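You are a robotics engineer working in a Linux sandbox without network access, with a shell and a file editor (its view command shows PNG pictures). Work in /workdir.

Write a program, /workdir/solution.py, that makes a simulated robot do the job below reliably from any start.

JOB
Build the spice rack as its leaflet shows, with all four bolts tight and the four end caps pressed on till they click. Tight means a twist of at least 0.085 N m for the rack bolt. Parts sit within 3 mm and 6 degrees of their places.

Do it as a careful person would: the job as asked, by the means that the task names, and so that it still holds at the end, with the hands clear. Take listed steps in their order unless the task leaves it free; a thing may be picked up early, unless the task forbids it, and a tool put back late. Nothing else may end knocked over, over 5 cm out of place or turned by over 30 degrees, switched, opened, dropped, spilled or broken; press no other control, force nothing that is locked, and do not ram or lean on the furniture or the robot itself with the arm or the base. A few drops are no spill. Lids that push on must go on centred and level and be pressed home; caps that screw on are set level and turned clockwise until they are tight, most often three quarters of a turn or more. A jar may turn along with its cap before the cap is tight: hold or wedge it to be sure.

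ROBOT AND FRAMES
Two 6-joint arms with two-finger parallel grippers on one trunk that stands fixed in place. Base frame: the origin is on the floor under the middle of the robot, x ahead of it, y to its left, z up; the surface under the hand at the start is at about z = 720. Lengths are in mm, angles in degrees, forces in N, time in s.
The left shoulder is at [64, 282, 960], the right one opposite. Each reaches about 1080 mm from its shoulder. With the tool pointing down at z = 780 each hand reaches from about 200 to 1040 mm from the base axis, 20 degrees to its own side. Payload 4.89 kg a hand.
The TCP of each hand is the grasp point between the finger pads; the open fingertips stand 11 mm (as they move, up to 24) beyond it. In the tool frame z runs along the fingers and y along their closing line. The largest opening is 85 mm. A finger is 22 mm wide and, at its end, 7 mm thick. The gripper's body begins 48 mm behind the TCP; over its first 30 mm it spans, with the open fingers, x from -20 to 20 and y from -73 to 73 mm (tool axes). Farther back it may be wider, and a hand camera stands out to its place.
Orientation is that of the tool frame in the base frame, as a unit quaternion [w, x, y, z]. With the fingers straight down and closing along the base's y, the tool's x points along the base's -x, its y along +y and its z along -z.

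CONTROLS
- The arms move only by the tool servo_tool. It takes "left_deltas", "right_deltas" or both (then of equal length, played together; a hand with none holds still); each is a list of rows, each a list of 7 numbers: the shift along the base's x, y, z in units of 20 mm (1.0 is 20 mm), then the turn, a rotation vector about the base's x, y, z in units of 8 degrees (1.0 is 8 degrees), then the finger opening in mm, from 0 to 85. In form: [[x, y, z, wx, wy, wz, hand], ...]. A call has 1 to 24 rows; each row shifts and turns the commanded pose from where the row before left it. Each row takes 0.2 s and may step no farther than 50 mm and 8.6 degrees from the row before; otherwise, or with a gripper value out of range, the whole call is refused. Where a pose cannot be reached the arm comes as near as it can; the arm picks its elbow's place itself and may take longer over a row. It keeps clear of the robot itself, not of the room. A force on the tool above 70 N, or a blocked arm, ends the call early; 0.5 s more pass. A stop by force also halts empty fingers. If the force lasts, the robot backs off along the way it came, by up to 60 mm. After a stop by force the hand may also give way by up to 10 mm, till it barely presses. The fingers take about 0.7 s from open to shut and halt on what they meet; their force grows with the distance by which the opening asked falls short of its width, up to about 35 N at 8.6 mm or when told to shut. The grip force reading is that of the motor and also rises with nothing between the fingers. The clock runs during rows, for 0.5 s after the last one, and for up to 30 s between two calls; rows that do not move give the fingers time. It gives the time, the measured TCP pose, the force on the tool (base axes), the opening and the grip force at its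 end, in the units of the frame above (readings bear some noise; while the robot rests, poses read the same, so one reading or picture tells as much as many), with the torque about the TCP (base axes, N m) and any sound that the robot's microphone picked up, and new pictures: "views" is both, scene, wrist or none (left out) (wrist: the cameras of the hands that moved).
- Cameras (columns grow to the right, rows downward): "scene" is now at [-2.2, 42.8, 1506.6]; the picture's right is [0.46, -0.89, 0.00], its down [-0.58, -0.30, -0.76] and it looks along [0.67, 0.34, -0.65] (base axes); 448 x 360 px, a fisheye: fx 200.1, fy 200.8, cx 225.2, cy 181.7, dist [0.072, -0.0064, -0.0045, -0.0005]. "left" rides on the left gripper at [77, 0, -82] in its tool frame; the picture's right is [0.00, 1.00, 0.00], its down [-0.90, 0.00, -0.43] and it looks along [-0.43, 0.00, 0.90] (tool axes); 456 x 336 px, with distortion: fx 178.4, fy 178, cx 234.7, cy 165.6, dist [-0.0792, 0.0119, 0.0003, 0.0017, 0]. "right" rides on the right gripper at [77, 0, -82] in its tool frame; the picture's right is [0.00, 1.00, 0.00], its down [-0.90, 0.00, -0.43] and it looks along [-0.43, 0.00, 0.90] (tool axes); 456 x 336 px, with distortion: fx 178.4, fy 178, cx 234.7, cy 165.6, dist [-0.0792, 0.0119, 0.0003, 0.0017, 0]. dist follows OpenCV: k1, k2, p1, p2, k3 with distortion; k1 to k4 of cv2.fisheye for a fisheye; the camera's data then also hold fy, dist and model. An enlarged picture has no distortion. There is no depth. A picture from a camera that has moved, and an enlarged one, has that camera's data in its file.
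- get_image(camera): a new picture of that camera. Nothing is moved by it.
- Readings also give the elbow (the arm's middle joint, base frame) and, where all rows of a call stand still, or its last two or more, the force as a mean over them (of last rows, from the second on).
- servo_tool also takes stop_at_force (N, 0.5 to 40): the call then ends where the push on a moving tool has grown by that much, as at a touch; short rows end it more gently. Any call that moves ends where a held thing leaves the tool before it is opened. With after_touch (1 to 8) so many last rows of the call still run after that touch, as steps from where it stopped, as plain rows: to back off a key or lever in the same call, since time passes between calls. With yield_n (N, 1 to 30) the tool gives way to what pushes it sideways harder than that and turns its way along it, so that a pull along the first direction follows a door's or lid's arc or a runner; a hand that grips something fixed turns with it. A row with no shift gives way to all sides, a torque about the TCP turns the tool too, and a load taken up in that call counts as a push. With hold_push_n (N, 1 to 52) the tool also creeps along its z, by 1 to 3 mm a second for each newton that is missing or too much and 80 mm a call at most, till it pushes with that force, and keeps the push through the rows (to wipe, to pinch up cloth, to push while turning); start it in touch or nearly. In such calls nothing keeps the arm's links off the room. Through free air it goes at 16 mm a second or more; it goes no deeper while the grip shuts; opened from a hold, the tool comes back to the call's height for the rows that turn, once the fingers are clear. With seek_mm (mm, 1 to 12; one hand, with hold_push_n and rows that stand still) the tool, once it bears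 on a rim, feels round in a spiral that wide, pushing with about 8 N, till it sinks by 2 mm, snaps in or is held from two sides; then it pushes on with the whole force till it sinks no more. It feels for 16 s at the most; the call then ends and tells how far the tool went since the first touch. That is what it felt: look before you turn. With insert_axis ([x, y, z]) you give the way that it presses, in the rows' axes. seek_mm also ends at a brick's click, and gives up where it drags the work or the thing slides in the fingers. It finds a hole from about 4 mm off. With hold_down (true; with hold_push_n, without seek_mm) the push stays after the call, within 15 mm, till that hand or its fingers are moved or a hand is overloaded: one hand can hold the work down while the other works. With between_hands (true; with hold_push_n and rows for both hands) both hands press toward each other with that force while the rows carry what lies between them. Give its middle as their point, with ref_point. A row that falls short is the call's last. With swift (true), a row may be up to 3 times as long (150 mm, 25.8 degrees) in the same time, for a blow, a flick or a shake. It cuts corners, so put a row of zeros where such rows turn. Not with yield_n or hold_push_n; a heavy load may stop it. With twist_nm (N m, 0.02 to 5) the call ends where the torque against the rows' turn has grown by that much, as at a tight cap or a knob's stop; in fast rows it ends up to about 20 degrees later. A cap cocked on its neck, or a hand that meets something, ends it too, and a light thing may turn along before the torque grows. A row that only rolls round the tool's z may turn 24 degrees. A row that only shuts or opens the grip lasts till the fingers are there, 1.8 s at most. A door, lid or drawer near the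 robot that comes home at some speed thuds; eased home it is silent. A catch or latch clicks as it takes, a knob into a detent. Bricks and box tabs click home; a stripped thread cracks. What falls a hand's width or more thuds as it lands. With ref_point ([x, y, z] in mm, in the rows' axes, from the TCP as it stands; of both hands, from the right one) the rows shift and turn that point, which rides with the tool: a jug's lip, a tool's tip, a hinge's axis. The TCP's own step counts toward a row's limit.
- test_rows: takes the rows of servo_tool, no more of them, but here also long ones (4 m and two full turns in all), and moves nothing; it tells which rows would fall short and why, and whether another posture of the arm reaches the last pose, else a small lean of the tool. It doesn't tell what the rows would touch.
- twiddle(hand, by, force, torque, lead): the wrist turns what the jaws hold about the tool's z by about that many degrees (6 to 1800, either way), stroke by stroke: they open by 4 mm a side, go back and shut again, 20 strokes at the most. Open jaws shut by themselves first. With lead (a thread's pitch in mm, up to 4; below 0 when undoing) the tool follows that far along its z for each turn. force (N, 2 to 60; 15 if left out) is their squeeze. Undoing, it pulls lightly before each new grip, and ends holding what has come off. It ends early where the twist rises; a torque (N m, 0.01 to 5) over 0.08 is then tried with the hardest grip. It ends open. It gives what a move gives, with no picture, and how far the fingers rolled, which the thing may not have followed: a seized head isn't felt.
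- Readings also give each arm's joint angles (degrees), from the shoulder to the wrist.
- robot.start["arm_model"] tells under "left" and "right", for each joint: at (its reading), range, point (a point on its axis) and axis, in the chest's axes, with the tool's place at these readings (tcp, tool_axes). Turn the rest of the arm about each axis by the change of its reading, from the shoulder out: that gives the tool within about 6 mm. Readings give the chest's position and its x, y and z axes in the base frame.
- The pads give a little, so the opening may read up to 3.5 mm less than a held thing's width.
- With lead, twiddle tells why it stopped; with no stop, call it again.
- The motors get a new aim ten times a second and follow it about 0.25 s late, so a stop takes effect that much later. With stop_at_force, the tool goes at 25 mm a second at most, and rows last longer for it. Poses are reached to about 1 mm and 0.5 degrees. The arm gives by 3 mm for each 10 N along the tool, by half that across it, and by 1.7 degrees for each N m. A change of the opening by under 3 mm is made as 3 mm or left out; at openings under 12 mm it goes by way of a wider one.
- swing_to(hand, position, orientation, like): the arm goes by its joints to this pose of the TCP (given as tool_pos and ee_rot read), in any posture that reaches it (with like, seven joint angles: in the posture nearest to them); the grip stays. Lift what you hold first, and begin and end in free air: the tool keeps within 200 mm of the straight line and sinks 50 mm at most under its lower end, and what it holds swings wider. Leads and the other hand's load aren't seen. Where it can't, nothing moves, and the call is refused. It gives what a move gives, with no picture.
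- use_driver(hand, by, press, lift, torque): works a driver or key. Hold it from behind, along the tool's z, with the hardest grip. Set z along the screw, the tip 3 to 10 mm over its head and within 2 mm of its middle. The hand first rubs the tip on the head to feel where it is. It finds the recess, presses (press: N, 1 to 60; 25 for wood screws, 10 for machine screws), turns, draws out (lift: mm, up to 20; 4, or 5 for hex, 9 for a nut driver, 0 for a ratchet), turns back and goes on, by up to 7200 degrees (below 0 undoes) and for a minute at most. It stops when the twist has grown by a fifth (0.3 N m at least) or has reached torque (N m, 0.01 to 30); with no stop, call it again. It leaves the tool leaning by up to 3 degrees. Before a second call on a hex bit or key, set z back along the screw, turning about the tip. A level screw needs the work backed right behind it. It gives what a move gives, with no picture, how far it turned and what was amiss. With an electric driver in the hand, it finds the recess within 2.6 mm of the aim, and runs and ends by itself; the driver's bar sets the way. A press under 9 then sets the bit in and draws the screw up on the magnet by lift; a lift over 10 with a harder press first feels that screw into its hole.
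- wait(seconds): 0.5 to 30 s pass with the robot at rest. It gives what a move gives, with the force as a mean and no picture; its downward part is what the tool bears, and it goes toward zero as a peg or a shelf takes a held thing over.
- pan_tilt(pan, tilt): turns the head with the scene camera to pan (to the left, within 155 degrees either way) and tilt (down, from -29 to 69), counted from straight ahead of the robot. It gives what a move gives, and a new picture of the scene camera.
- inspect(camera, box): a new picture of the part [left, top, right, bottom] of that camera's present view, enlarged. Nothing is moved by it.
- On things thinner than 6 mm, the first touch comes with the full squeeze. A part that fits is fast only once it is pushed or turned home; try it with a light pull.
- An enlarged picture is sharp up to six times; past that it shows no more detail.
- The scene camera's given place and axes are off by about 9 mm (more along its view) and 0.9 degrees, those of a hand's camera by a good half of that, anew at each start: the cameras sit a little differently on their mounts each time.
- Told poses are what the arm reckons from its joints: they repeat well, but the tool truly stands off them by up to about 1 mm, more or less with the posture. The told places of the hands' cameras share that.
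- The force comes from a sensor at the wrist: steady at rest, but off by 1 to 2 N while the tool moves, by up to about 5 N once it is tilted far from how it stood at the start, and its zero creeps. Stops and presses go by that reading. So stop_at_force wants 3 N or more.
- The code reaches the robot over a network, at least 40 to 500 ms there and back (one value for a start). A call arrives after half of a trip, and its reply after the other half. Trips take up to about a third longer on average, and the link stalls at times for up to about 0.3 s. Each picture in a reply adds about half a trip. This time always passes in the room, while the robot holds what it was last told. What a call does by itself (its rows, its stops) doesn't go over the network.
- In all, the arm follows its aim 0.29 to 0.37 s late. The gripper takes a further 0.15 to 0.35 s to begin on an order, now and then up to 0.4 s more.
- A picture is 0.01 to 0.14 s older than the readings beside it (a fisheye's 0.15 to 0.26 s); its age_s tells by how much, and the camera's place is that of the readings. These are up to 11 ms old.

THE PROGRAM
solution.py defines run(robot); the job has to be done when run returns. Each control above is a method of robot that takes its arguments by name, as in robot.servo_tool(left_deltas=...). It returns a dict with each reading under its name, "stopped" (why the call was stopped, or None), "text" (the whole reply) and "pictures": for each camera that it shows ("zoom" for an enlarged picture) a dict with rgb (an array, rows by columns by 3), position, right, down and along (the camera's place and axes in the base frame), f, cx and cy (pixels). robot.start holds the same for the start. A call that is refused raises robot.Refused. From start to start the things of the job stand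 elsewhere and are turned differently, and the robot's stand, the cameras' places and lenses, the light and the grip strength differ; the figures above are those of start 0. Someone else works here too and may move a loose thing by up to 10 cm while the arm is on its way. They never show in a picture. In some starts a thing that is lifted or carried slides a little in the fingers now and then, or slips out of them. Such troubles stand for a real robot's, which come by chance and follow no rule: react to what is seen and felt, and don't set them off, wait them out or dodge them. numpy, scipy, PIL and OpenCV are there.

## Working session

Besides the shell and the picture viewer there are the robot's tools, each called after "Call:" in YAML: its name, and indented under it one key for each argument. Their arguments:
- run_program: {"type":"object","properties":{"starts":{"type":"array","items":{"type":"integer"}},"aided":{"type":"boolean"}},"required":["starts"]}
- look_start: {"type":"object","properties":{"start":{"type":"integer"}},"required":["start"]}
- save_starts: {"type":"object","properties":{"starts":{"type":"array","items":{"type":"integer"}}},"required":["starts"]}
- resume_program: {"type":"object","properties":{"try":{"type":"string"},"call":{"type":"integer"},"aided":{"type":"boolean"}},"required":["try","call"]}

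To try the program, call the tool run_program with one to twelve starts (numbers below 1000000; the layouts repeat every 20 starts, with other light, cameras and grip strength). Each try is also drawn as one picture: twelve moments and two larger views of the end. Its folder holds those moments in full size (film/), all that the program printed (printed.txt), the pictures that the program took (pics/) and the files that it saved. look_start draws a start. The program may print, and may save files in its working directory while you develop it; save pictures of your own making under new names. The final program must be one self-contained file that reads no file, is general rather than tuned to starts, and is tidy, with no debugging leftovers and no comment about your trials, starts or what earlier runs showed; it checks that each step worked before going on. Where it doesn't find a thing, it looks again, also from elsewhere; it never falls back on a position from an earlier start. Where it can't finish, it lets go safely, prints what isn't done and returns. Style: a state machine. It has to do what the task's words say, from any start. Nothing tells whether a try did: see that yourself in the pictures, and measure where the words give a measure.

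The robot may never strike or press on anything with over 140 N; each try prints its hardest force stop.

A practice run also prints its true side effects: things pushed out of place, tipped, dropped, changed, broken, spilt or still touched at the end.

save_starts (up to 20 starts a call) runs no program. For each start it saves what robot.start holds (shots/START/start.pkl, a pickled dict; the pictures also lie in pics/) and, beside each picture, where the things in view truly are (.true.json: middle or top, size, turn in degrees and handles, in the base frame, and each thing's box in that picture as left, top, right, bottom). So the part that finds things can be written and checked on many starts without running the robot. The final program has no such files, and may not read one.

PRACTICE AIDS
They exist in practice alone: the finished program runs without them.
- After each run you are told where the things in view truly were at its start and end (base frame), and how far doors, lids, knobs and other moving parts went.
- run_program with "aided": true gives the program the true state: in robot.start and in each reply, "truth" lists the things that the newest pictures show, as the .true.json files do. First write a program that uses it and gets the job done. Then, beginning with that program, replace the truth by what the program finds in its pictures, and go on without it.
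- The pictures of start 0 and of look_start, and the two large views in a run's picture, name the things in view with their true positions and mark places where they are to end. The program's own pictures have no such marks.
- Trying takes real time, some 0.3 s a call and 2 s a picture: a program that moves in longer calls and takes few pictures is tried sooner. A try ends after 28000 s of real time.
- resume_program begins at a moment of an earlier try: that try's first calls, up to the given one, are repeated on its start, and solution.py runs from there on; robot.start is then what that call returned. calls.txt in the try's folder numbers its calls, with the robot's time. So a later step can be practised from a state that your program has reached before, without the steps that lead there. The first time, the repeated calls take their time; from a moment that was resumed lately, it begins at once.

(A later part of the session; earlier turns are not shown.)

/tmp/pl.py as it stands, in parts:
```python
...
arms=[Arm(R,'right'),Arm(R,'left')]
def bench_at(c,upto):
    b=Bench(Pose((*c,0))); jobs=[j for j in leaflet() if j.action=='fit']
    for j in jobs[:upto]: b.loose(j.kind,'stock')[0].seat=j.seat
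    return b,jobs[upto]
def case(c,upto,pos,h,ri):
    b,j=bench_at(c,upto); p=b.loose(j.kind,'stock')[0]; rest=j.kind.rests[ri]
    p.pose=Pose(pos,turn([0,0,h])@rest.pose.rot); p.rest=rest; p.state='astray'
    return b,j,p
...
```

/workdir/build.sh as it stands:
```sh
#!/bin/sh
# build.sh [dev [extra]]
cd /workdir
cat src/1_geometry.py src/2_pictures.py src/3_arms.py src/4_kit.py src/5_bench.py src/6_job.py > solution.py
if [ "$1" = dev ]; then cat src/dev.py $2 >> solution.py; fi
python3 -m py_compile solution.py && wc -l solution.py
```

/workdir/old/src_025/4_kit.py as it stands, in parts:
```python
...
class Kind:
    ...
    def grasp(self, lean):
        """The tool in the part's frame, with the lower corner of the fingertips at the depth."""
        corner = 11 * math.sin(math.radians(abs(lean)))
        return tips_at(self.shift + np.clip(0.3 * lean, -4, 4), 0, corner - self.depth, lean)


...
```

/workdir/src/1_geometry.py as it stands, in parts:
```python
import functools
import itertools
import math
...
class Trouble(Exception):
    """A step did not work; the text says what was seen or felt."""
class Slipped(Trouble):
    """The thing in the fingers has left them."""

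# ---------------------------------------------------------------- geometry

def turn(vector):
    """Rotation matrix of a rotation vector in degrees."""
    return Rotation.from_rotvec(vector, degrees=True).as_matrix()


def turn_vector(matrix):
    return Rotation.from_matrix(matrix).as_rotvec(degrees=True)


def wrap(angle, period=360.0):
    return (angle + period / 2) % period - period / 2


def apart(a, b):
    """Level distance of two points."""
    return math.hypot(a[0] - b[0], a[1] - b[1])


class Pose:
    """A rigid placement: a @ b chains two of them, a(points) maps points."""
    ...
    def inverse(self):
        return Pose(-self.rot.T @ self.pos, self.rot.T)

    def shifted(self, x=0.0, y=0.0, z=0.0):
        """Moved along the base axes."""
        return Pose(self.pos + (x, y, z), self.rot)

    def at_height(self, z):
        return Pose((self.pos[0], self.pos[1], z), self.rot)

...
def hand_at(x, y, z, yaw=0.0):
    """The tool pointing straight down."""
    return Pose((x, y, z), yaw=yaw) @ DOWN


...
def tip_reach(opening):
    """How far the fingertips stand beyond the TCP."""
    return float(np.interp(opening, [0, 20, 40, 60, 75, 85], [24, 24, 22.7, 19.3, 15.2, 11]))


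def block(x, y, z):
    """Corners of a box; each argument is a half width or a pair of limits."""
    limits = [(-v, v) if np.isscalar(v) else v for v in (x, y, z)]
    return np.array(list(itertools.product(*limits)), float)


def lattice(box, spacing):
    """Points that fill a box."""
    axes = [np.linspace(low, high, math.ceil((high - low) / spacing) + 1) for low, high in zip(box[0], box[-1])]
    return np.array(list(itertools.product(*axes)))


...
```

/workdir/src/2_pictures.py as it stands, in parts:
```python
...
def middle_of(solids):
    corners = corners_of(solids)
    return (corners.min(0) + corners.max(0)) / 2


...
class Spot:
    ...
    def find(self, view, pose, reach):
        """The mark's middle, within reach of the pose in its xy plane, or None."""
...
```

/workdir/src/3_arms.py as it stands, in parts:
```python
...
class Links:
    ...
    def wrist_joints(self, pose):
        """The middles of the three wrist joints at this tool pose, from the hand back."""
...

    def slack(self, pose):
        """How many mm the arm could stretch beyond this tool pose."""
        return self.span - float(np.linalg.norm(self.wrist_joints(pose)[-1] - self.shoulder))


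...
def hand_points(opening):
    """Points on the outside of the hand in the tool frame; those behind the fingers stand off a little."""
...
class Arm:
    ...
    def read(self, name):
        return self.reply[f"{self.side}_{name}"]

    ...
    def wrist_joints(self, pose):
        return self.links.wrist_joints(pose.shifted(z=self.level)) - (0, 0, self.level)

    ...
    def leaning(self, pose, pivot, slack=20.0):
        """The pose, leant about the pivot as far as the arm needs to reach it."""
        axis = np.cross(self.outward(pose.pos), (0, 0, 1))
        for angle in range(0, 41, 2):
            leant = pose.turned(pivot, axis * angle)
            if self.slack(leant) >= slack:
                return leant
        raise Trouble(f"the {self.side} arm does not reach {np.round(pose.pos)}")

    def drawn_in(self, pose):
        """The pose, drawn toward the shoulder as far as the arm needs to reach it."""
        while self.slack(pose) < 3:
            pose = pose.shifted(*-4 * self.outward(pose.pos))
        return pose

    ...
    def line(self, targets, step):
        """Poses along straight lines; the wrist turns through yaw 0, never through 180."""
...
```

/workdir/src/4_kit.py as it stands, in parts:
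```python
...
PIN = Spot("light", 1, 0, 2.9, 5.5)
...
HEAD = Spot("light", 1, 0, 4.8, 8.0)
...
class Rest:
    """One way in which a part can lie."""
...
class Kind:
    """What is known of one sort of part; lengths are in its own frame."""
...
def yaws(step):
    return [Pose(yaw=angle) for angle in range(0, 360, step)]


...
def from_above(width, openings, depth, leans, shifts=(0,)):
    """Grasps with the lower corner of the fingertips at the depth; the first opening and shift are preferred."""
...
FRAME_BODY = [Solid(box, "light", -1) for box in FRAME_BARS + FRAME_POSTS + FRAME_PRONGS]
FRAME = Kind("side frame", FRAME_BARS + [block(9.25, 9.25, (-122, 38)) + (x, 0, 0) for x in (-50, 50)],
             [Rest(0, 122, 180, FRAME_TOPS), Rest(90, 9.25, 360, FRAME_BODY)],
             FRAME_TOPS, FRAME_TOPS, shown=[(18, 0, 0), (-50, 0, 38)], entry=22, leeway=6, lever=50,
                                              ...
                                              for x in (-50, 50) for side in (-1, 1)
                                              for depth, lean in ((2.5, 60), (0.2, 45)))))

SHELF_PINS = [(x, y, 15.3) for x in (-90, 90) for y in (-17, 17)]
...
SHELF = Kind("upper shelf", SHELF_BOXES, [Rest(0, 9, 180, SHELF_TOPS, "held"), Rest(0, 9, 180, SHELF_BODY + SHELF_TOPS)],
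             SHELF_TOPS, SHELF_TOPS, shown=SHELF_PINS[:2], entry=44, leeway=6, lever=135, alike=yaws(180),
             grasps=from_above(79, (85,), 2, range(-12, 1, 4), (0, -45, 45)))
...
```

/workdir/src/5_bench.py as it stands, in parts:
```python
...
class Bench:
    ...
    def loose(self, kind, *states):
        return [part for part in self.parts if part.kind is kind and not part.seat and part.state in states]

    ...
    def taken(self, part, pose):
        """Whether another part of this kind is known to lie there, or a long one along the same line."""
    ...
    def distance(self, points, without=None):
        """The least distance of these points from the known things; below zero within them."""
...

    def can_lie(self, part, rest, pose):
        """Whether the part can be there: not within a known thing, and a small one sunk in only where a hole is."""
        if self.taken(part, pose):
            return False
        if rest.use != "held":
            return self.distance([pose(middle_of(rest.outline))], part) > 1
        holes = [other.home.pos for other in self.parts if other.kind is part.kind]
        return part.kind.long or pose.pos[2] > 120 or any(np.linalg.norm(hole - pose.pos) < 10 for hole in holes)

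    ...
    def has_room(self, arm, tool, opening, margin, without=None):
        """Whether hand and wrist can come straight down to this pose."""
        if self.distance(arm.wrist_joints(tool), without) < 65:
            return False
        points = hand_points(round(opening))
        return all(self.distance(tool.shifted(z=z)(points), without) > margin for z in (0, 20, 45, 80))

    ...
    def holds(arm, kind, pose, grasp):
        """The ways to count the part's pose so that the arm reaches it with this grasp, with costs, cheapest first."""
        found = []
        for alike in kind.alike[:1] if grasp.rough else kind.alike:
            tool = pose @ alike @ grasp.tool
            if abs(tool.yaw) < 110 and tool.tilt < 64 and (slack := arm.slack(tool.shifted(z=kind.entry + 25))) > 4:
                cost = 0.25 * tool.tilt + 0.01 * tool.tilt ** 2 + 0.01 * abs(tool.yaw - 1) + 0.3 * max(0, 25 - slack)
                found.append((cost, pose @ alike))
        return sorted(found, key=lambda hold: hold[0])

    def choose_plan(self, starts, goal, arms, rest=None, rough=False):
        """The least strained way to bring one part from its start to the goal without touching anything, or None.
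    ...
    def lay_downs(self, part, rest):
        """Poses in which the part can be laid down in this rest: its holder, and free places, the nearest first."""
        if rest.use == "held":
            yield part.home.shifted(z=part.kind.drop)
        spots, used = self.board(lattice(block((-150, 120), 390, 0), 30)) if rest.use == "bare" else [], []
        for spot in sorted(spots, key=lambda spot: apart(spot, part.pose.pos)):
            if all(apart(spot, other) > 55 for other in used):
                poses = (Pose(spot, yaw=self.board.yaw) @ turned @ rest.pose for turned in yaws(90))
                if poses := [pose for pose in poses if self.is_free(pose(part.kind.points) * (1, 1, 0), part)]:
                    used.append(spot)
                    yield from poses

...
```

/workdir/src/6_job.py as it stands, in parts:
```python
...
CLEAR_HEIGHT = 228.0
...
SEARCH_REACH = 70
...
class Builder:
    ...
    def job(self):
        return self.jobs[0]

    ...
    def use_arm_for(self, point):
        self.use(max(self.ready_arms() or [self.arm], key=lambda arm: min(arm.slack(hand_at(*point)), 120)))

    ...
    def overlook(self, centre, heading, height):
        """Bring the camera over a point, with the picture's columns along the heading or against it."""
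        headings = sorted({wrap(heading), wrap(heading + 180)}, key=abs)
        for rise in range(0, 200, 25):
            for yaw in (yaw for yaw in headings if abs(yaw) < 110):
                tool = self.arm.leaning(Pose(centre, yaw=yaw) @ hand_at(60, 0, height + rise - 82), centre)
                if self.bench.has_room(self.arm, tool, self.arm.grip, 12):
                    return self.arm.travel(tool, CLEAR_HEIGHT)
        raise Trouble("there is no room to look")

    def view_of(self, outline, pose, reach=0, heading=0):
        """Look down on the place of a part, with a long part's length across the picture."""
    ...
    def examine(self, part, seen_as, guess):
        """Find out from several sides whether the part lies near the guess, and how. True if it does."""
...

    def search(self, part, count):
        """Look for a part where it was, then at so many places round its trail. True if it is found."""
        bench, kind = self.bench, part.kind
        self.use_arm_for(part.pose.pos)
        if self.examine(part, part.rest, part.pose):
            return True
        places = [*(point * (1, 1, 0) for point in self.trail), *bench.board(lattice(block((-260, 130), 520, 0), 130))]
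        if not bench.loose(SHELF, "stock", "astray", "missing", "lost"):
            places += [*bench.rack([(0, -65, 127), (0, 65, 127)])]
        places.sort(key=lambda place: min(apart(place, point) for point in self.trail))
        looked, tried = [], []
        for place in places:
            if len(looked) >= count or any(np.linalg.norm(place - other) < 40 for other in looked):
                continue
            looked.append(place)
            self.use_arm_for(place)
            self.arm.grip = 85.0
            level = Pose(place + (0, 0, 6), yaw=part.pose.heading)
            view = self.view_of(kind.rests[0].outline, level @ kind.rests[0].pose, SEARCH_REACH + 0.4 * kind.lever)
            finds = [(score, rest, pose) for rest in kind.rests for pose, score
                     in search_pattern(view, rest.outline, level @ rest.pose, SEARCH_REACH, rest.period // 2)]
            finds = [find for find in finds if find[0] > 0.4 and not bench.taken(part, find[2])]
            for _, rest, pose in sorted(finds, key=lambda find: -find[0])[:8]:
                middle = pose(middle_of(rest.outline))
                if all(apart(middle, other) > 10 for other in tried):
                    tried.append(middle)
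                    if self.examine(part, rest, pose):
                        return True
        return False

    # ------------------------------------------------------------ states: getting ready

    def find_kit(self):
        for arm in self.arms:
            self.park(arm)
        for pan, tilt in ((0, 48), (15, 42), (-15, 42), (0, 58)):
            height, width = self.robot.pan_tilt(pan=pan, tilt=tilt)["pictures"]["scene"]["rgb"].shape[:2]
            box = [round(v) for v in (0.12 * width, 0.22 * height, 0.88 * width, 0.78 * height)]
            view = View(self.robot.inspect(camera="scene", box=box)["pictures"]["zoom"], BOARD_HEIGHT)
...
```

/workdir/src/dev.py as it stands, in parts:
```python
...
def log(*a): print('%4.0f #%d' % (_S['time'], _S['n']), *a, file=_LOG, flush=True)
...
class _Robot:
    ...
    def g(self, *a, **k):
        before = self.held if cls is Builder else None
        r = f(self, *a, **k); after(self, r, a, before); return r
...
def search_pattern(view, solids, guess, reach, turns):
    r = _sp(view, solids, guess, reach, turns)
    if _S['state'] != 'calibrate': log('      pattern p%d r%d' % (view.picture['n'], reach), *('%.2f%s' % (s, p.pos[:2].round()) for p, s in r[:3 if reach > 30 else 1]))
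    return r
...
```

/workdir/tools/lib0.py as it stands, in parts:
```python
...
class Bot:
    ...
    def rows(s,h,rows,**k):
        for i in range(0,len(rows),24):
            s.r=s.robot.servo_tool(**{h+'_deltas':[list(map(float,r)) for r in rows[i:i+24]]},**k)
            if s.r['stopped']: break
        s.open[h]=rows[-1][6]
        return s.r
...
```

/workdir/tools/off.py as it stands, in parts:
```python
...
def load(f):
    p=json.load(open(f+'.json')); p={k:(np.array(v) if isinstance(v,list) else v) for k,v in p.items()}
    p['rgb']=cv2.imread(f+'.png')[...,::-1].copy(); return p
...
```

View /tmp/m.png

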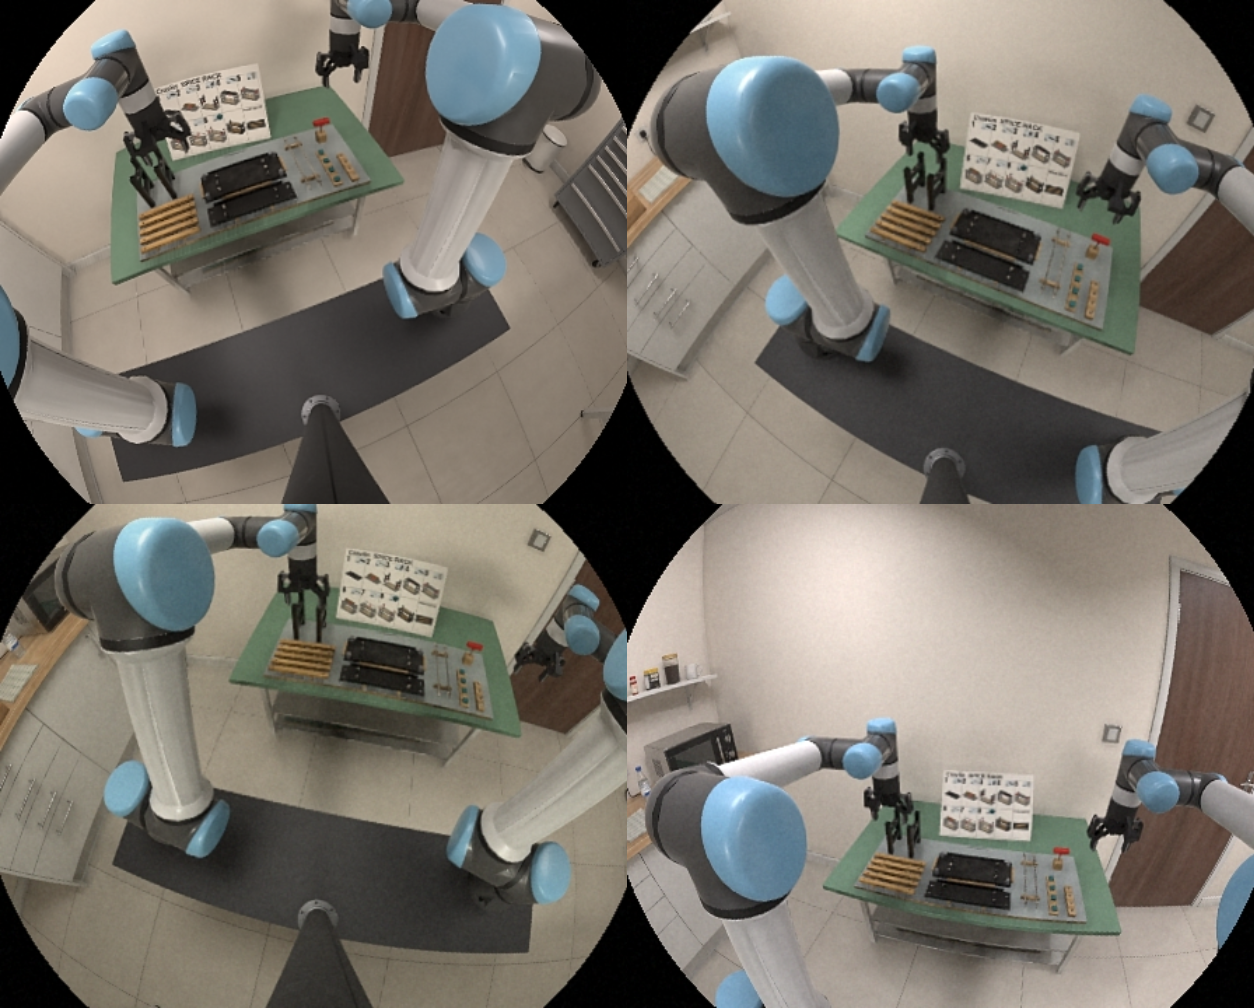

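```bash
cd /workdir && python3 - <<'EOF'
def edit(p,pairs):
    s=open(p).read()
    for a,b in pairs:
        assert s.count(a)==1,(s.count(a),a); s=s.replace(a,b)
    open(p,'w').write(s)
edit('src/1_geometry.py',[('import functools\n','import contextlib\nimport functools\n'),('''# ---------------------------------------------------------------- geometry''','''class OutOfReach(Trouble):
    """The arm cannot get to a pose, or has no room there."""


# ---------------------------------------------------------------- geometry''')])
edit('src/3_arms.py',[('raise Trouble(f"the {self.side} arm does not reach','raise OutOfReach(f"the {self.side} arm does not reach')])
s=open('src/6_job.py').read()
a=s.index('    def search(self'); b=s.index('    # ------------------------------------------------------------ states: getting ready')
s=s[:a]+'''    def search_at(self, part, place, tried):
        """Examine what looks like the part round this place, but for the spots already tried. True if it is found."""
        rests, level = part.kind.rests, Pose(place + (0, 0, 6), yaw=part.pose.heading)
        self.use_arm_for(place)
        self.arm.grip = 85.0
        view = self.view_of(rests[0].outline, level @ rests[0].pose, SEARCH_REACH + 0.4 * part.kind.lever)
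        finds = [(score, rest, pose) for rest in rests
                 for pose, score in search_pattern(view, rest.outline, level @ rest.pose, SEARCH_REACH, rest.period // 2)
                 if score > 0.4 and not self.bench.taken(part, pose)]
        for _, rest, pose in sorted(finds, key=lambda find: -find[0])[:8]:
            middle = pose(middle_of(rest.outline))
            if all(apart(middle, other) > 10 for other in tried):
                tried.append(middle)
                if self.examine(part, rest, pose):
                    return True
        return False

    def search(self, part, count):
        """Look for a part where it was, then at so many places round its trail. True if it is found."""
        self.use_arm_for(part.pose.pos)
        with contextlib.suppress(OutOfReach):
            if self.examine(part, part.rest, part.pose):
                return True
        tried = []
        for place in self.bench.places_round(self.trail)[:count]:
            with contextlib.suppress(OutOfReach):
                if self.search_at(part, place, tried):
                    return True
        return False

'''+s[b:]
s=s.replace('raise Trouble("there is no room to look")','raise OutOfReach("there is no room to look")')
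open('src/6_job.py','w').write(s)
edit('src/5_bench.py',[('''    def can_lie(self''','''    def places_round(self, trail):
        """Places from which the table and the fitted shelf are searched: the trail, then the nearest to it first."""
        grid = [place for place in self.board(lattice(block((-160, 230), 455, 0), 130))
                if self.distance([place + (0, 0, 300)]) > 0]
        if any(part.kind is SHELF and part.seat for part in self.parts):
            grid += [*self.rack([(0, -65, 127), (0, 65, 127)])]
        places = []
        grid.sort(key=lambda place: min(apart(place, point) for point in trail))
        for place in [point * (1, 1, 0) for point in trail] + grid:
            if all(np.linalg.norm(place - other) > 40 for other in places):
                places.append(place)
        return places

    def can_lie(self''')])
EOF
./build.sh
cat > /tmp/fr.py <<'EOF'
exec(open('/tmp/pl.py').read().split("if __name__")[0])
import collections
rng=np.random.default_rng(0)
C=[(710,80),(660,-20),(760,130),(760,30),(610,130),(610,-20),(810,-70),(810,80),(710,30)]
n=0
while n<16:
    upto=3+n%2
    c=C[rng.integers(len(C))]; b,j=bench_at(c,upto); k=j.kind; ps=b.loose(k,'stock'); p=ps[rng.integers(len(ps))]; rest=k.rests[1]
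    xy=p.home.pos[:2]+rng.normal(0,70,2); h=rng.uniform(0,360); ok=False
    for z in (-15,0,6,8,14,20,27):
        pose=Pose((*xy,z),yaw=h)@rest.pose; P=pose(k.points); P[:,2]=np.maximum(P[:,2],z+.5)
        if b.distance(P,p)>0: ok=b.distance(P-(0,0,1.5),p)<0; break
    if not ok: continue
    n+=1
    p.pose,p.rest,p.state=pose,rest,'astray'; seat=b.rack@j.seat
    starts=[(a.side,round(g.tool.tilt),round((H@g.tool).yaw)) for a in arms for g in k.rescues if g.opening==32 for _,H in b.holds(a,k,pose,g) if b.has_room(a,H@g.tool,g.opening,.3,p)]
    ups=list(b.lay_downs(p,k.rests[0])); good=[u for u in ups if b.choose_plan({p:u},seat,arms)]
    print(c,upto,(xy-c).round(),z,round(h),'starts',len(starts),starts[:4],'ups',len(ups),'good',len(good),'plans L',sum(bool(b.choose_plan({p:pose},u,arms[1:],k.rests[0])) for u in good),'R',sum(bool(b.choose_plan({p:pose},u,arms[:1],k.rests[0])) for u in good))
EOF
time python3 /tmp/fr.py
```

```text
1621 solution.py
(810, 80) 3 [ 63. 395.] 14 6 starts 0 [] ups 18 good 12 plans L 0 R 0
(660, -20) 4 [ 97. 441.] 0 263 starts 3 [('left', 60, -7), ('left', 45, -7), ('left', 60, -7)] ups 18 good 18 plans L 4 R 0
(610, 130) 3 [ 57. 173.] 20 63 starts 0 [] ups 18 good 16 plans L 0 R 0
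(810, 80) 4 [ 34. 328.] 20 108 starts 0 [] ups 18 good 10 plans L 0 R 0
(610, 130) 3 [135. 357.] 0 359 starts 0 [] ups 16 good 16 plans L 0 R 0
(810, 80) 4 [ 40. 365.] 20 248 starts 4 [('left', 60, -22), ('left', 45, -22), ('left', 60, -22), ('left', 45, -22)] ups 18 good 10 plans L 0 R 0
(710, 30) 3 [ 61. 388.] 14 189 starts 8 [('left', 60, -81), ('left', 45, -81), ('left', 60, 99), ('left', 45, 99)] ups 18 good 16 plans L 16 R 0
(760, 30) 4 [ 97. 304.] 14 320 starts 5 [('right', 60, 50), ('right', 45, 50), ('left', 60, 50), ('left', 45, 50)] ups 18 good 18 plans L 0 R 2
(760, 130) 3 [209. 386.] 0 300 starts 0 [] ups 18 good 16 plans L 0 R 0
(760, 30) 4 [-13. 350.] 20 21 starts 4 [('left', 60, -69), ('left', 45, -69), ('left', 60, -69), ('left', 45, -69)] ups 16 good 16 plans L 12 R 0
(810, 80) 3 [100. 380.] 14 287 starts 2 [('left', 60, 17), ('left', 45, 17)] ups 18 good 12 plans L 0 R 0
(760, 30) 4 [-11. 304.] 20 146 starts 4 [('left', 60, 56), ('left', 45, 56), ('left', 60, 56), ('left', 45, 56)] ups 18 good 18 plans L 14 R 0
(710, 30) 3 [183. 442.] -15 131 starts 0 [] ups 18 good 16 plans L 0 R 0
(610, -20) 4 [ 76. 398.] 14 159 starts 4 [('left', 60, 69), ('left', 45, 69), ('left', 60, 69), ('left', 45, 69)] ups 18 good 18 plans L 18 R 0
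(610, 130) 3 [ 46. 184.] 20 256 starts 7 [('right', 45, -14), ('right', 60, -14), ('right', 45, -14), ('left', 60, -14)] ups 18 good 16 plans L 2 R 2
(810, 80) 4 [116. 391.] 14 262 starts 4 [('left', 60, -8), ('left', 45, -8), ('left', 60, -8), ('left', 45, -8)] ups 18 good 10 plans L 0 R 0
real	0m16.264s
user	0m16.348s
sys	0m0.052s
```

```bash
cd /workdir && python3 - <<'EOF'
import pickle
st=pickle.load(open('shots/4/start.pkl','rb'))
for s in ('left','right'): print(s, st['arm_model'][s]['range'], st['arm_model'][s]['at'])
EOF
grep -h "TROUBLE\|    at " runs/*/log.txt | grep -v "on purpose" | cut -c1-170 | tail -40; ls runs | wc -l
```

```text
left [[-170.0, 170.0], [-95.0, 112.0], [0.0, 0.0], [2.0, 164.0], [-66.0, 273.0], [-170.0, 170.0], [-175.0, 175.0]] [16.67, 8.15, 0.0, 92.63, 100.78, 89.98, 16.67]
right [[-170.0, 170.0], [-95.0, 112.0], [0.0, 0.0], [2.0, 164.0], [-66.0, 273.0], [-170.0, 170.0], [-175.0, 175.0]] [-6.85, 10.13, 0.0, 89.07, 99.18, 90.0, -6.85]
 409 #203     at [ 549.1 -333.7  127.1] h-179.89 from [ 549.83 -335.73   22.  ] to [727.72 164.47 144.6 ]
 501 #252     at [ 584.4 -334.2  195.1] h179.77 from [ 584.9  -335.57   22.  ] to [691.2  164.49 144.6 ]
 595 #304     at [ 621.9 -334.1  142.4] h179.89 from [ 619.82 -335.79   22.  ] to [ 727.83 -105.44  144.6 ]
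 719 #364 TROUBLE in carry the part left the fingers
 719 #364     at [ 728.9 -103.3  195.3] h179.77 from [ 654.89 -335.5    22.  ] to [ 727.87 -105.28  144.6 ]
1171 #612 TROUBLE in find_part a bolt is not where it was
1270 #665     at [ 659.8 -210.1  136.5] h-179.89 from [ 689.78 -211.16   19.  ] to [759.51  30.06 156.  ]
1380 #721     at [ 657.8 -176.9  134.1] h-179.76 from [ 689.65 -171.12   19.  ] to [659.54  29.82 156.  ]
1502 #774     at [ 555.3 -271.8  129. ] h179.89 from [ 554.99 -272.83   22.  ] to [760.37 165.01 180.9 ]
1567 #804 TROUBLE in carry the part left the fingers
1567 #804     at [ 555.  -272.8  212.3] h-177.71 from [ 555.38 -272.42   22.  ] to [760.68 164.83 180.9 ]
1669 #855     at [ 602.6 -271.9  191.4] h179.43 from [ 603.11 -272.83   22.  ] to [660.61 164.79 180.9 ]
1783 #925 TROUBLE in insert the end cap does not go into its place
1876 #984 TROUBLE in insert the end cap does not go into its place
1920 #1005 TROUBLE in insert the right arm did not get to [663. 165. 207.]
2034 #1078 TROUBLE in insert the end cap does not go into its place
2122 #1134 TROUBLE in insert the end cap does not go into its place
2209 #1189 TROUBLE in insert the end cap does not go into its place
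2312 #1253 TROUBLE in insert the end cap does not go into its place
2411 #1316 TROUBLE in insert the end cap does not go into its place
2501 #1373 TROUBLE in insert the end cap does not go into its place
2591 #1430 TROUBLE in insert the end cap does not go into its place
2682 #1488 TROUBLE in insert the end cap does not go into its place
2770 #1543 TROUBLE in insert the end cap does not go into its place
2850 #1594 TROUBLE in insert the end cap does not go into its place
2898 #1619     at [ 603.4 -273.4  135. ] h-175.41 from [ 603.38 -272.83   22.  ] to [ 760.85 -104.08  180.9 ]
2960 #1653 TROUBLE in check_seat the end cap stands 6 mm over its seat
3120 #1749 TROUBLE in find_missing a end cap is not found
3154 #1769 TROUBLE in insert the right arm did not get to [ 761. -104.  207.]
3198 #1793 TROUBLE in insert the right arm did not get to [ 762. -104.  207.]
3240 #1815 TROUBLE in insert the right arm did not get to [ 761. -104.  207.]
3280 #1836 TROUBLE in insert the right arm did not get to [ 760. -104.  208.]
3322 #1858 TROUBLE in insert the right arm did not get to [ 762. -104.  207.]
3371 #1885 TROUBLE in insert the right arm did not get to [ 761. -104.  207.]
3411 #1906 TROUBLE in insert the right arm did not get to [ 762. -104.  208.]
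3472 #1940 TROUBLE in insert the right arm did not get to [ 761. -104.  207.]
3517 #1965 TROUBLE in insert the right arm did not get to [ 761. -104.  208.]
3586 #2003 TROUBLE in insert the right arm did not get to [ 761. -104.  207.]
3635 #2030 TROUBLE in insert the right arm did not get to [ 761. -104.  208.]
3676 #2051     at [ 653.  -275.5  130.3] h-173.81 from [ 651.07 -272.86   22.  ] to [ 661.52 -103.92  180.9 ]
43
```

```bash
cd /workdir && for d in runs/*/; do n=$(grep -c "left the tool" $d/calls.txt 2>/dev/null); m=$(cat $d/log.txt $d/printed.txt 2>/dev/null | grep -c "left the\( tool\| fingers\)"); echo -n "$(basename $d):$(wc -l < $d/calls.txt):$m  "; done; echo; grep -H -B8 "TROUBLE in [a-z]* the part left" runs/*/log.txt | grep "JOB\|TROUBLE" | cut -c1-120; grep -il "left the\|slip" runs/*/printed.txt
```

```text
003_start0:6:0  004_start0:31:0  005_start0:54:0  006_start0:103:0  007_start0:89:0  007_start7:89:0  008_start0:33:0  009_start0:19:0  010_start0:77:0  011_start0:114:1  012_start0:120:0  013_start0:163:0  014_start0:186:0  015_start0:191:0  016_start0:229:0  017_start0:229:0  018_start0:403:0  019_start0:351:1  020_start0:486:0  021_start0:383:6  021_start9:89:0  022_start1:517:9  022_start2:452:0  022_start3:529:0  022_start9:447:0  023_start9:71:0  024_start10:496:0  024_start11:316:3  024_start12:507:3  024_start13:82:0  024_start4:506:0  024_start5:315:3  024_start6:542:3  024_start7:866:0  024_start8:496:3  024_start9:529:3  025_start1:36:0  026_start13:558:0  026_start9:590:3  027_start17:934:0  027_start7:49:0  028_start24:846:0  028_start32:2107:9  
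runs/021_start0/log.txt- 191 #91 JOB fit side frame [   0. -135.  130.]
runs/021_start0/log.txt: 214 #104 TROUBLE in pick the part left the fingers
runs/021_start0/log.txt- 441 #222 JOB fit upper shelf [  0.   0. 133.]
runs/021_start0/log.txt: 467 #234 TROUBLE in carry the part left the fingers
runs/022_start1/log.txt- 209 #115 JOB fit side frame [  0. 135. 130.]
runs/022_start1/log.txt: 230 #129 TROUBLE in pick the part left the fingers
runs/022_start1/log.txt- 234 #131 JOB fit side frame [  0. 135. 130.]
runs/022_start1/log.txt: 251 #142 TROUBLE in carry the part left the fingers
runs/022_start1/log.txt- 590 #335 JOB fit guard rod [ 50.   0. 156.]
runs/022_start1/log.txt: 607 #345 TROUBLE in pick the part left the fingers
runs/024_start11/log.txt- 546 #262 JOB fit bolt [ -18.  -135.   144.6]
runs/024_start11/log.txt: 570 #275 TROUBLE in carry the part left the fingers
runs/024_start12/log.txt- 271 #139 JOB fit upper shelf [  0.   0. 133.]
runs/024_start12/log.txt- 309 #159 JOB fit upper shelf [  0.   0. 133.]
runs/024_start12/log.txt: 333 #171 TROUBLE in carry the part left the fingers
runs/024_start5/log.txt- 518 #274 JOB fit slat [ 17.   0. 152.]
runs/024_start5/log.txt: 547 #286 TROUBLE in carry the part left the fingers
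runs/024_start6/log.txt- 708 #424 JOB fit end cap [  50.  -135.   180.9]
runs/024_start6/log.txt: 725 #434 TROUBLE in carry the part left the fingers
runs/024_start8/log.txt- 227 #118 JOB fit side frame [  0. 135. 130.]
runs/024_start8/log.txt: 246 #130 TROUBLE in pick the part left the fingers
runs/024_start9/log.txt-  93 #53 JOB fit slat [ 0.  0. 27.]
runs/024_start9/log.txt: 115 #64 TROUBLE in carry the part left the fingers
runs/026_start9/log.txt- 244 #133 JOB fit upper shelf [  0.   0. 133.] attempt 1
runs/026_start9/log.txt- 281 #153 JOB fit upper shelf [  0.   0. 133.] attempt 1
runs/026_start9/log.txt: 299 #163 TROUBLE in pick the part left the fingers
runs/028_start32/log.txt-  90 #45 JOB fit slat [ 0.  0. 27.] attempt 1
runs/028_start32/log.txt: 118 #58 TROUBLE in carry the part left the fingers
runs/028_start32/log.txt- 686 #350 JOB fit bolt [  18.  -135.   144.6] attempt 3
runs/028_start32/log.txt: 719 #364 TROUBLE in carry the part left the fingers
runs/028_start32/log.txt-1535 #790 JOB fit end cap [ 50.  135.  180.9] attempt 3
runs/028_start32/log.txt:1567 #804 TROUBLE in carry the part left the fingers
runs/011_start0/printed.txt
runs/019_start0/printed.txt
runs/021_start0/printed.txt
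runs/022_start1/printed.txt
runs/024_start11/printed.txt
runs/024_start12/printed.txt
runs/024_start5/printed.txt
runs/024_start6/printed.txt
runs/024_start8/printed.txt
runs/024_start9/printed.txt
runs/026_start9/printed.txt
runs/028_start32/printed.txt
```

```bash
cd /workdir && cat > tools/ed.py <<'EOF'
def edit(p,*pairs):
    p='/workdir/src/'+p; s=open(p).read()
    for a,b in pairs:
        assert s.count(a)==1,(s.count(a),a); s=s.replace(a,b)
    open(p,'w').write(s)
EOF
python3 - <<'EOF'
exec(open('/workdir/tools/ed.py').read())
edit('3_arms.py',('''    def slack(self, pose):
        """How many mm''','''    def roll(self, pose):
        """The turn of the last joint at this tool pose, when it is reached from yaw 0."""
        centre, bend, _ = self.wrist_joints(pose)
        x, y, _ = (bend - centre) @ pose.rot
        return wrap(pose.yaw - math.degrees(math.atan2(y, x))) - pose.yaw

    def slack(self, pose):
        """How many mm'''))
edit('5_bench.py',('''            if abs(tool.yaw) < 110 and tool.tilt < 64 and (slack := arm.slack(tool.shifted(z=kind.entry + 25))) > 4:
''','''            if tool.tilt > 64 or abs(tool.yaw) > 172 or abs(arm.links.roll(tool)) > 160:
                continue
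            if (slack := arm.slack(tool.shifted(z=kind.entry + 25))) > 4:
'''),
('''        spots, used =''','''        if rest.use == "slats":
            yield from (self.rack @ Pose((0, 20, 27)) @ turned @ rest.pose for turned in yaws(45))
        spots, used ='''),
('''for turned in yaws(90))
                if poses''','''for turned in yaws(45))
                if poses'''))
edit('4_kit.py',('Rest(90, 9.25, 360, FRAME_BODY)]','Rest(90, 9.25, 360, FRAME_BODY, "slats")]'),
('''                                              for depth, lean in ((2.5, 60), (0.2, 45)))))
''','''                                              for depth, lean in ((2.5, 60), (0.2, 45)))) + FRAME_FLAT_GRASPS)
'''),
('''FRAME = Kind(''','''FRAME_FLAT_GRASPS = [replace(grasp, tool=Pose((x, 9.25, z), turn([-90, 0, 0])) @ turned @ grasp.tool)
                     for x, z, first in ((0, -9, 0), (0, -73, 0), (-50, -41, 1), (50, -41, 1))
                     for turned in yaws(90)[first::2] for grasp in from_above(18.5, (30,), 15, (0, 20, -20))]
FRAME = Kind('''))
EOF
cat > /tmp/r.py <<'EOF'
exec(open('/tmp/pl.py').read().split("if __name__")[0])
for a in arms:
    print(a.read('joint angles'), a.links.roll(a.pose), [round(a.links.roll(hand_at(700,0,100,y))) for y in (-170,-90,0,90,170)])
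EOF
python3 /tmp/r.py; N=24 timeout 550 python3 /tmp/mc.py frame,frame2
```

```text
[-6.9, 10.1, 0.0, 89.1, 99.2, 90.0, -6.8] -6.851259974515017 [193, 113, 23, -67, -147]
[16.7, 8.1, 0.0, 92.6, 100.8, 90.0, 16.7] -16.698441914975433 [147, 67, -23, -113, -193]
frame {'rest0': 16, 'rest1': 8} 22s
frame2 {'rest0': 13, 'rest1': 11} 19s
```

```bash
cd /workdir && nproc && for k in bolt,boltshelf cap1,cap2shelf cap2 cap3 slat,rod,shelf; do (N=24 timeout 570 python3 /tmp/mc.py $k > /tmp/mc_$k.txt 2>&1 &) ; done; sleep 240; cat /tmp/mc_*.txt
```

```text
2
bolt {'rest0': 7, 'rest1r': 16, 'direct': 1} 100s
boltshelf {'rest1r': 10, 'rest0': 11, 'rest1': 3} 72s
cap1
    {'direct': 22, 'rest1r': 1, 'NONE': 1}
    18s
    ('NONE', (610, -20), [45.0, -299.0], 0, 179)
cap2shelf
    {'rest2r': 10, 'rest0': 10, 'rest2': 2, 'drag': 2}
    205s
    ('drag', (810, 80), [2.0, -119.0], 133, 353)
    ('drag', (760, 130), [5.0, -118.0], 133, 141)
cap2
    {'rest0': 4, 'rest2r': 18, 'rest2': 1, 'NONE': 1}
    99s
    ('NONE', (610, -20), [45.0, -299.0], 0, 179)
slat
    {'direct': 20, 'drag': 1, 'NONE': 3}
    30s
    ('drag', (660, -20), [-43.0, 275.0], 6, 91)
    ('NONE', (610, 130), [-31.0, 276.0], 6, 88)
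    ('NONE', (760, 130), [-8.0, 316.0], 6, 88)
    ('NONE', (760, 130), [-15.0, 297.0], 6, 101)
rod
    {'direct': 22, 'rest0': 1, 'NONE': 1}
    25s
    ('NONE', (610, -20), [10.0, -175.0], 0, -10)
shelf {'direct': 24} 1s
```

```bash
cd /workdir && cat /tmp/mc_cap3.txt; pgrep -fa mc.py; ./build.sh; sed -n '/def lay_downs/,/def drag_path/p' src/5_bench.py
```

```text
1634 solution.py
    def lay_downs(self, part, rest):
        """Poses in which the part can be laid down in this rest: its holder, and free places, the nearest first."""
        if rest.use == "held":
            yield part.home.shifted(z=part.kind.drop)
        if rest.use == "slats":
            yield from (self.rack @ Pose((0, 20, 27)) @ turned @ rest.pose for turned in yaws(45))
        spots, used = self.board(lattice(block((-150, 120), 390, 0), 30)) if rest.use == "bare" else [], []
        for spot in sorted(spots, key=lambda spot: apart(spot, part.pose.pos)):
            if all(apart(spot, other) > 55 for other in used):
                poses = (Pose(spot, yaw=self.board.yaw) @ turned @ rest.pose for turned in yaws(45))
                if poses := [pose for pose in poses if self.is_free(pose(part.kind.points) * (1, 1, 0), part)]:
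                    used.append(spot)
                    yield from poses

    def is_free(self, footprint, part):
        return self.on_board(footprint) and self.distance(footprint + (0, 0, 20), part) > 19

    def on_board(self, points):
        local = self.board.inverse()(points)[:, :2]
        return bool(np.all((local > BOARD[0, :2]) & (local < BOARD[-1, :2])))

    def rescue_plan(self, part, seat, arms):
        """A way to lay the part down so that it can go on to its seat, by way of its earlier rests; or None."""
        def leads_on(pose, rest):
            if not rest.roll:
                return self.choose_plan({part: pose}, seat, arms)
            return any(self.choose_plan({part: pose}, goal, arms, earlier) for earlier, goal in stations)

        stations = []
        for rest in part.kind.rests[:part.kind.rests.index(part.rest) + 1]:
            goals = list(itertools.islice((pose for pose in self.lay_downs(part, rest) if leads_on(pose, rest)), 8))
            for goal in goals:
                if plan := self.choose_plan({part: part.pose}, goal, arms, rest, rest is part.rest):
                    return plan
            if rest.roll or not stations:
                stations += [(rest, goal) for goal in goals]
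        return None

    def drag_path(self, part, arm):
```

```bash
cd /workdir && python3 - <<'EOF'
exec(open('/workdir/tools/ed.py').read())
edit('5_bench.py',
('''        if rest.use == "held":
            yield part.home.shifted(z=part.kind.drop)
        if rest.use == "slats":
            yield from (self.rack @ Pose((0, 20, 27)) @ turned @ rest.pose for turned in yaws(45))
''','''        ways = [Pose(yaw=self.board.yaw + angle) @ rest.pose for angle in range(0, rest.period, 45)]
        if rest.use == "held":
            yield part.home.shifted(z=part.kind.drop)
        if rest.use == "slats":
            yield from (way.shifted(*self.rack((0, 20, 27))) for way in ways)
'''),
('''poses = (Pose(spot, yaw=self.board.yaw) @ turned @ rest.pose for turned in yaws(45))''','''poses = (way.shifted(*spot) for way in ways)'''))
EOF
cat > /tmp/c3.py <<'EOF'
exec(open('/tmp/pl.py').read().split("if __name__")[0])
for c in ((660,-20),(810,80),(610,130)):
  b,j,p=case(c,15,(c[0]-61,c[1]-339,0),20,3); seat=b.rack@j.seat; k=j.kind; home=p.home.shifted(z=k.drop)
  print(c)
  t=time.time(); L=list(b.lay_downs(p,k.rests[2]))[:40]; 
  good=[q for q in L if b.choose_plan({p:q},home,arms,k.rests[0])]
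  print(' side->home',len(L),[((q.pos-(*c,0))[:2].round().tolist(),round(q.heading)) for q in good],'%.1f'%(time.time()-t))
  g=k.rescues[1]
  for q in good[:10]:
    print('   ',q.pos.round(),round(q.heading),[(a.side,round((H@g.tool).yaw),round((H@g.tool).tilt),'%.1f'%b.distance((H@g.tool)(hand_points(24)),p),'%.0f'%b.distance(a.wrist_joints(H@g.tool),p)) for a in arms for _,H in b.holds(a,k,q,g)])
EOF
timeout 300 python3 /tmp/c3.py
```

```text
(660, -20)
 side->home 40 [([0.0, -370.0], 0), ([-7.0, -367.0], -45), ([60.0, -400.0], 0), ([67.0, -397.0], 45), ([53.0, -397.0], -45), ([-150.0, -250.0], 0), ([-157.0, -233.0], -135), ([-157.0, -247.0], -45)] 2.3
    [ 660. -390.    9.] 0 [('right', 90, 60, '-3.2', '11'), ('left', 90, 60, '-3.2', '11')]
    [ 653. -387.    9.] -45 [('right', 45, 60, '-20.1', '44')]
    [ 720. -420.    9.] 0 [('right', 90, 60, '-16.9', '18')]
    [ 727. -417.    9.] 45 [('right', 135, 60, '-12.1', '53')]
    [ 713. -417.    9.] -45 [('right', 45, 60, '-30.0', '-11')]
    [ 510. -270.    9.] 0 [('right', 90, 60, '-2.4', '97'), ('left', 90, 60, '-2.4', '62')]
    [ 503. -253.    9.] -135 [('right', -45, 60, '-3.9', '47')]
    [ 503. -267.    9.] -45 [('right', 45, 60, '-7.3', '-3'), ('left', 45, 60, '-7.3', '-3')]
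(810, 80)
 side->home 40 [([0.0, -370.0], 0), ([-7.0, -367.0], -45), ([60.0, -400.0], 0), ([53.0, -397.0], -45), ([-150.0, -250.0], 0), ([-157.0, -233.0], -135), ([-157.0, -247.0], -45)] 2.3
    [ 810. -290.    9.] 0 [('right', 90, 60, '-3.2', '11'), ('left', 90, 60, '-3.2', '11')]
    [ 803. -287.    9.] -45 []
    [ 870. -320.    9.] 0 [('right', 90, 60, '-16.9', '18')]
    [ 863. -317.    9.] -45 []
    [ 660. -170.    9.] 0 [('right', 90, 60, '-2.4', '92'), ('left', 90, 60, '-2.4', '86')]
    [ 653. -153.    9.] -135 [('right', -45, 60, '-3.9', '47')]
    [ 653. -167.    9.] -45 [('right', 45, 60, '-7.3', '-3'), ('left', 45, 60, '-7.3', '-3')]
(610, 130)
 side->home 40 [([0.0, -370.0], 0), ([-7.0, -367.0], -45), ([60.0, -400.0], 0), ([67.0, -397.0], 45), ([53.0, -397.0], -45), ([-150.0, -250.0], 0), ([-157.0, -233.0], -135), ([-157.0, -247.0], -45)] 2.4
    [ 610. -240.    9.] 0 [('right', 90, 60, '-3.2', '11'), ('left', 90, 60, '-3.2', '11')]
    [ 603. -237.    9.] -45 [('right', 45, 60, '-20.1', '44'), ('left', 45, 60, '-20.1', '26')]
    [ 670. -270.    9.] 0 [('right', 90, 60, '-16.9', '18'), ('left', 90, 60, '-16.9', '17')]
    [ 677. -267.    9.] 45 [('right', 135, 60, '-12.1', '65')]
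    [ 663. -267.    9.] -45 [('right', 45, 60, '-30.0', '-11')]
    [ 460. -120.    9.] 0 [('right', 90, 60, '-2.4', '51'), ('left', 90, 60, '-2.4', '82')]
    [ 453. -103.    9.] -135 [('right', -45, 60, '-3.9', '47')]
    [ 453. -117.    9.] -45 [('right', 45, 60, '-7.3', '-3'), ('left', 45, 60, '-7.3', '-3')]
```

```bash
cd /workdir && python3 - <<'EOF'
exec(open('/workdir/tools/ed.py').read())
edit('5_bench.py',
('''        """A way to lay the part down so that it can go on to its seat, by way of its earlier rests; or None."""
        def leads_on(pose, rest):
            if not rest.roll:
                return self.choose_plan({part: pose}, seat, arms)
            return any(self.choose_plan({part: pose}, goal, arms, earlier) for earlier, goal in stations)
''','''        """A way to lay the part down in an earlier rest, or else somewhere from where it can go on; or None."""
        def leads_on(pose, rest):
            if not rest.roll:
                return self.choose_plan({part: pose}, seat, arms)
            return rest is not part.rest or any(self.choose_plan({part: pose}, goal, arms, earlier)
                                                for earlier, goal in stations)
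'''),
('''            goals = list(itertools.islice((pose for pose in self.lay_downs(part, rest) if leads_on(pose, rest)), 8))
            for goal in goals:
                if plan := self.choose_plan({part: part.pose}, goal, arms, rest, rest is part.rest):
                    return plan
            if rest.roll or not stations:
                stations += [(rest, goal) for goal in goals]
''','''            keep = rest.roll or not stations
            for goal in itertools.islice((pose for pose in self.lay_downs(part, rest) if leads_on(pose, rest)), 16):
                if plan := self.choose_plan({part: part.pose}, goal, arms, rest, rest is part.rest):
                    return plan
                stations += [(rest, goal)] * bool(keep and rest is not part.rest)
'''))
EOF
(N=16 timeout 400 python3 /tmp/mc.py cap3 > /tmp/a.txt 2>&1 &) ; N=16 timeout 400 python3 /tmp/mc.py frame,cap2,bolt; cat /tmp/a.txt
```

```text
frame {'rest0': 10, 'rest1': 6} 10s
cap2 {'rest0': 3, 'rest2r': 13} 30s
bolt
    {'rest1r': 7, 'rest0': 7, 'NONE': 2}
    50s
    ('NONE', (710, 30), [-89.0, -251.0], 0, 294)
    ('NONE', (660, -20), [47.0, -375.0], 0, 268)
cap3
    {'drag': 3, 'rest3': 1, 'rest2': 9, 'rest3r': 2, 'NONE': 1}
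    89s
    ('drag', (810, 80), [-67.0, -264.0], 0, 6)
    ('drag', (760, 30), [-67.0, -255.0], 0, 129)
    ('NONE', (610, -20), [45.0, -299.0], 0, 179)
    ('drag', (810, -70), [27.0, -267.0], 0, 262)
```

```bash
cd /workdir && cat > src/drops2.py <<'EOF'

# random drops within the real job; tightening is skipped
_RNG = {}
def SETUP(b):
    b.jobs = [j for j in b.jobs if j.action == 'fit']
    for j in b.jobs:
        if j.spot is HEAD: j.spot, j.marks = PIN, [(x, s * 90, 148.3) for x in (17, -17) for s in (-1, 1)]
        j.drops = DROPS.get(j.kind.name, 0)
    if 'SKIP' in globals(): b.jobs = [j for k, j in enumerate(b.jobs) if not SKIP(k, j)]
def HOOK(b, state):
    if state.__name__ == 'finish' and len(b.jobs) > 1:
        log('GAVE UP', b.job.kind.name); return b.job_done
    if state.__name__ == 'carry' and b.job.drops and not b.plan.rest and b.plan.part.state == 'stock':
        rng = _RNG.setdefault('r', np.random.default_rng(int(b.bench.board.pos[0] * 100) + SEED))
        b.job.drops -= 1; a = b.arm; kind = b.job.kind
        tool = b.plan.goal @ b.held.inverse()
        hang = max(hand.pos[2] - (hand @ b.held)(kind.points)[:, 2].min() for hand in (a.aim, tool))
        target, height = tool.shifted(z=kind.entry + 25), CLEAR_HEIGHT + max(0.0, hang - tip_reach(0))
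        poses = a.line([a.drawn_in(p.at_height(height)) for p in (a.aim, target) if p.pos[2] < height - 1] + [target], 40)[:24]
        k = int(rng.uniform(*SPAN) * (len(poses) - 1)); rows = []
        for n, pose in enumerate(poses[:k + 4]):
            rows.append([*(pose.pos - a.aim.pos) / 20, *turn_vector(pose.rot @ a.aim.rot.T) / 8, 0. if n < k else min(85., b.plan.grasp.width + 8)])
            a.aim = pose
        a.grip = rows[-1][-1]
        a.reply = b.robot.servo_tool(**{a.side + '_deltas': np.array(rows).tolist()})
        log('DROP', kind.name, 'row %d of %d' % (k, len(poses)), poses[min(k + 1, len(poses) - 1)].pos)
        b.robot.wait(seconds=1.5)
        raise Slipped('dropped on purpose')
EOF
cat > /tmp/sc.py <<'EOF'
DROPS = {'side frame': 1, 'upper shelf': 1, 'slat': 1}
SPAN = (0.0, 0.8)
SEED = 1
def SKIP(k, j): return k > 5
EOF
cat /tmp/sc.py src/drops2.py > /tmp/t.py && ./build.sh dev /tmp/t.py
```

```text
1775 solution.py
```

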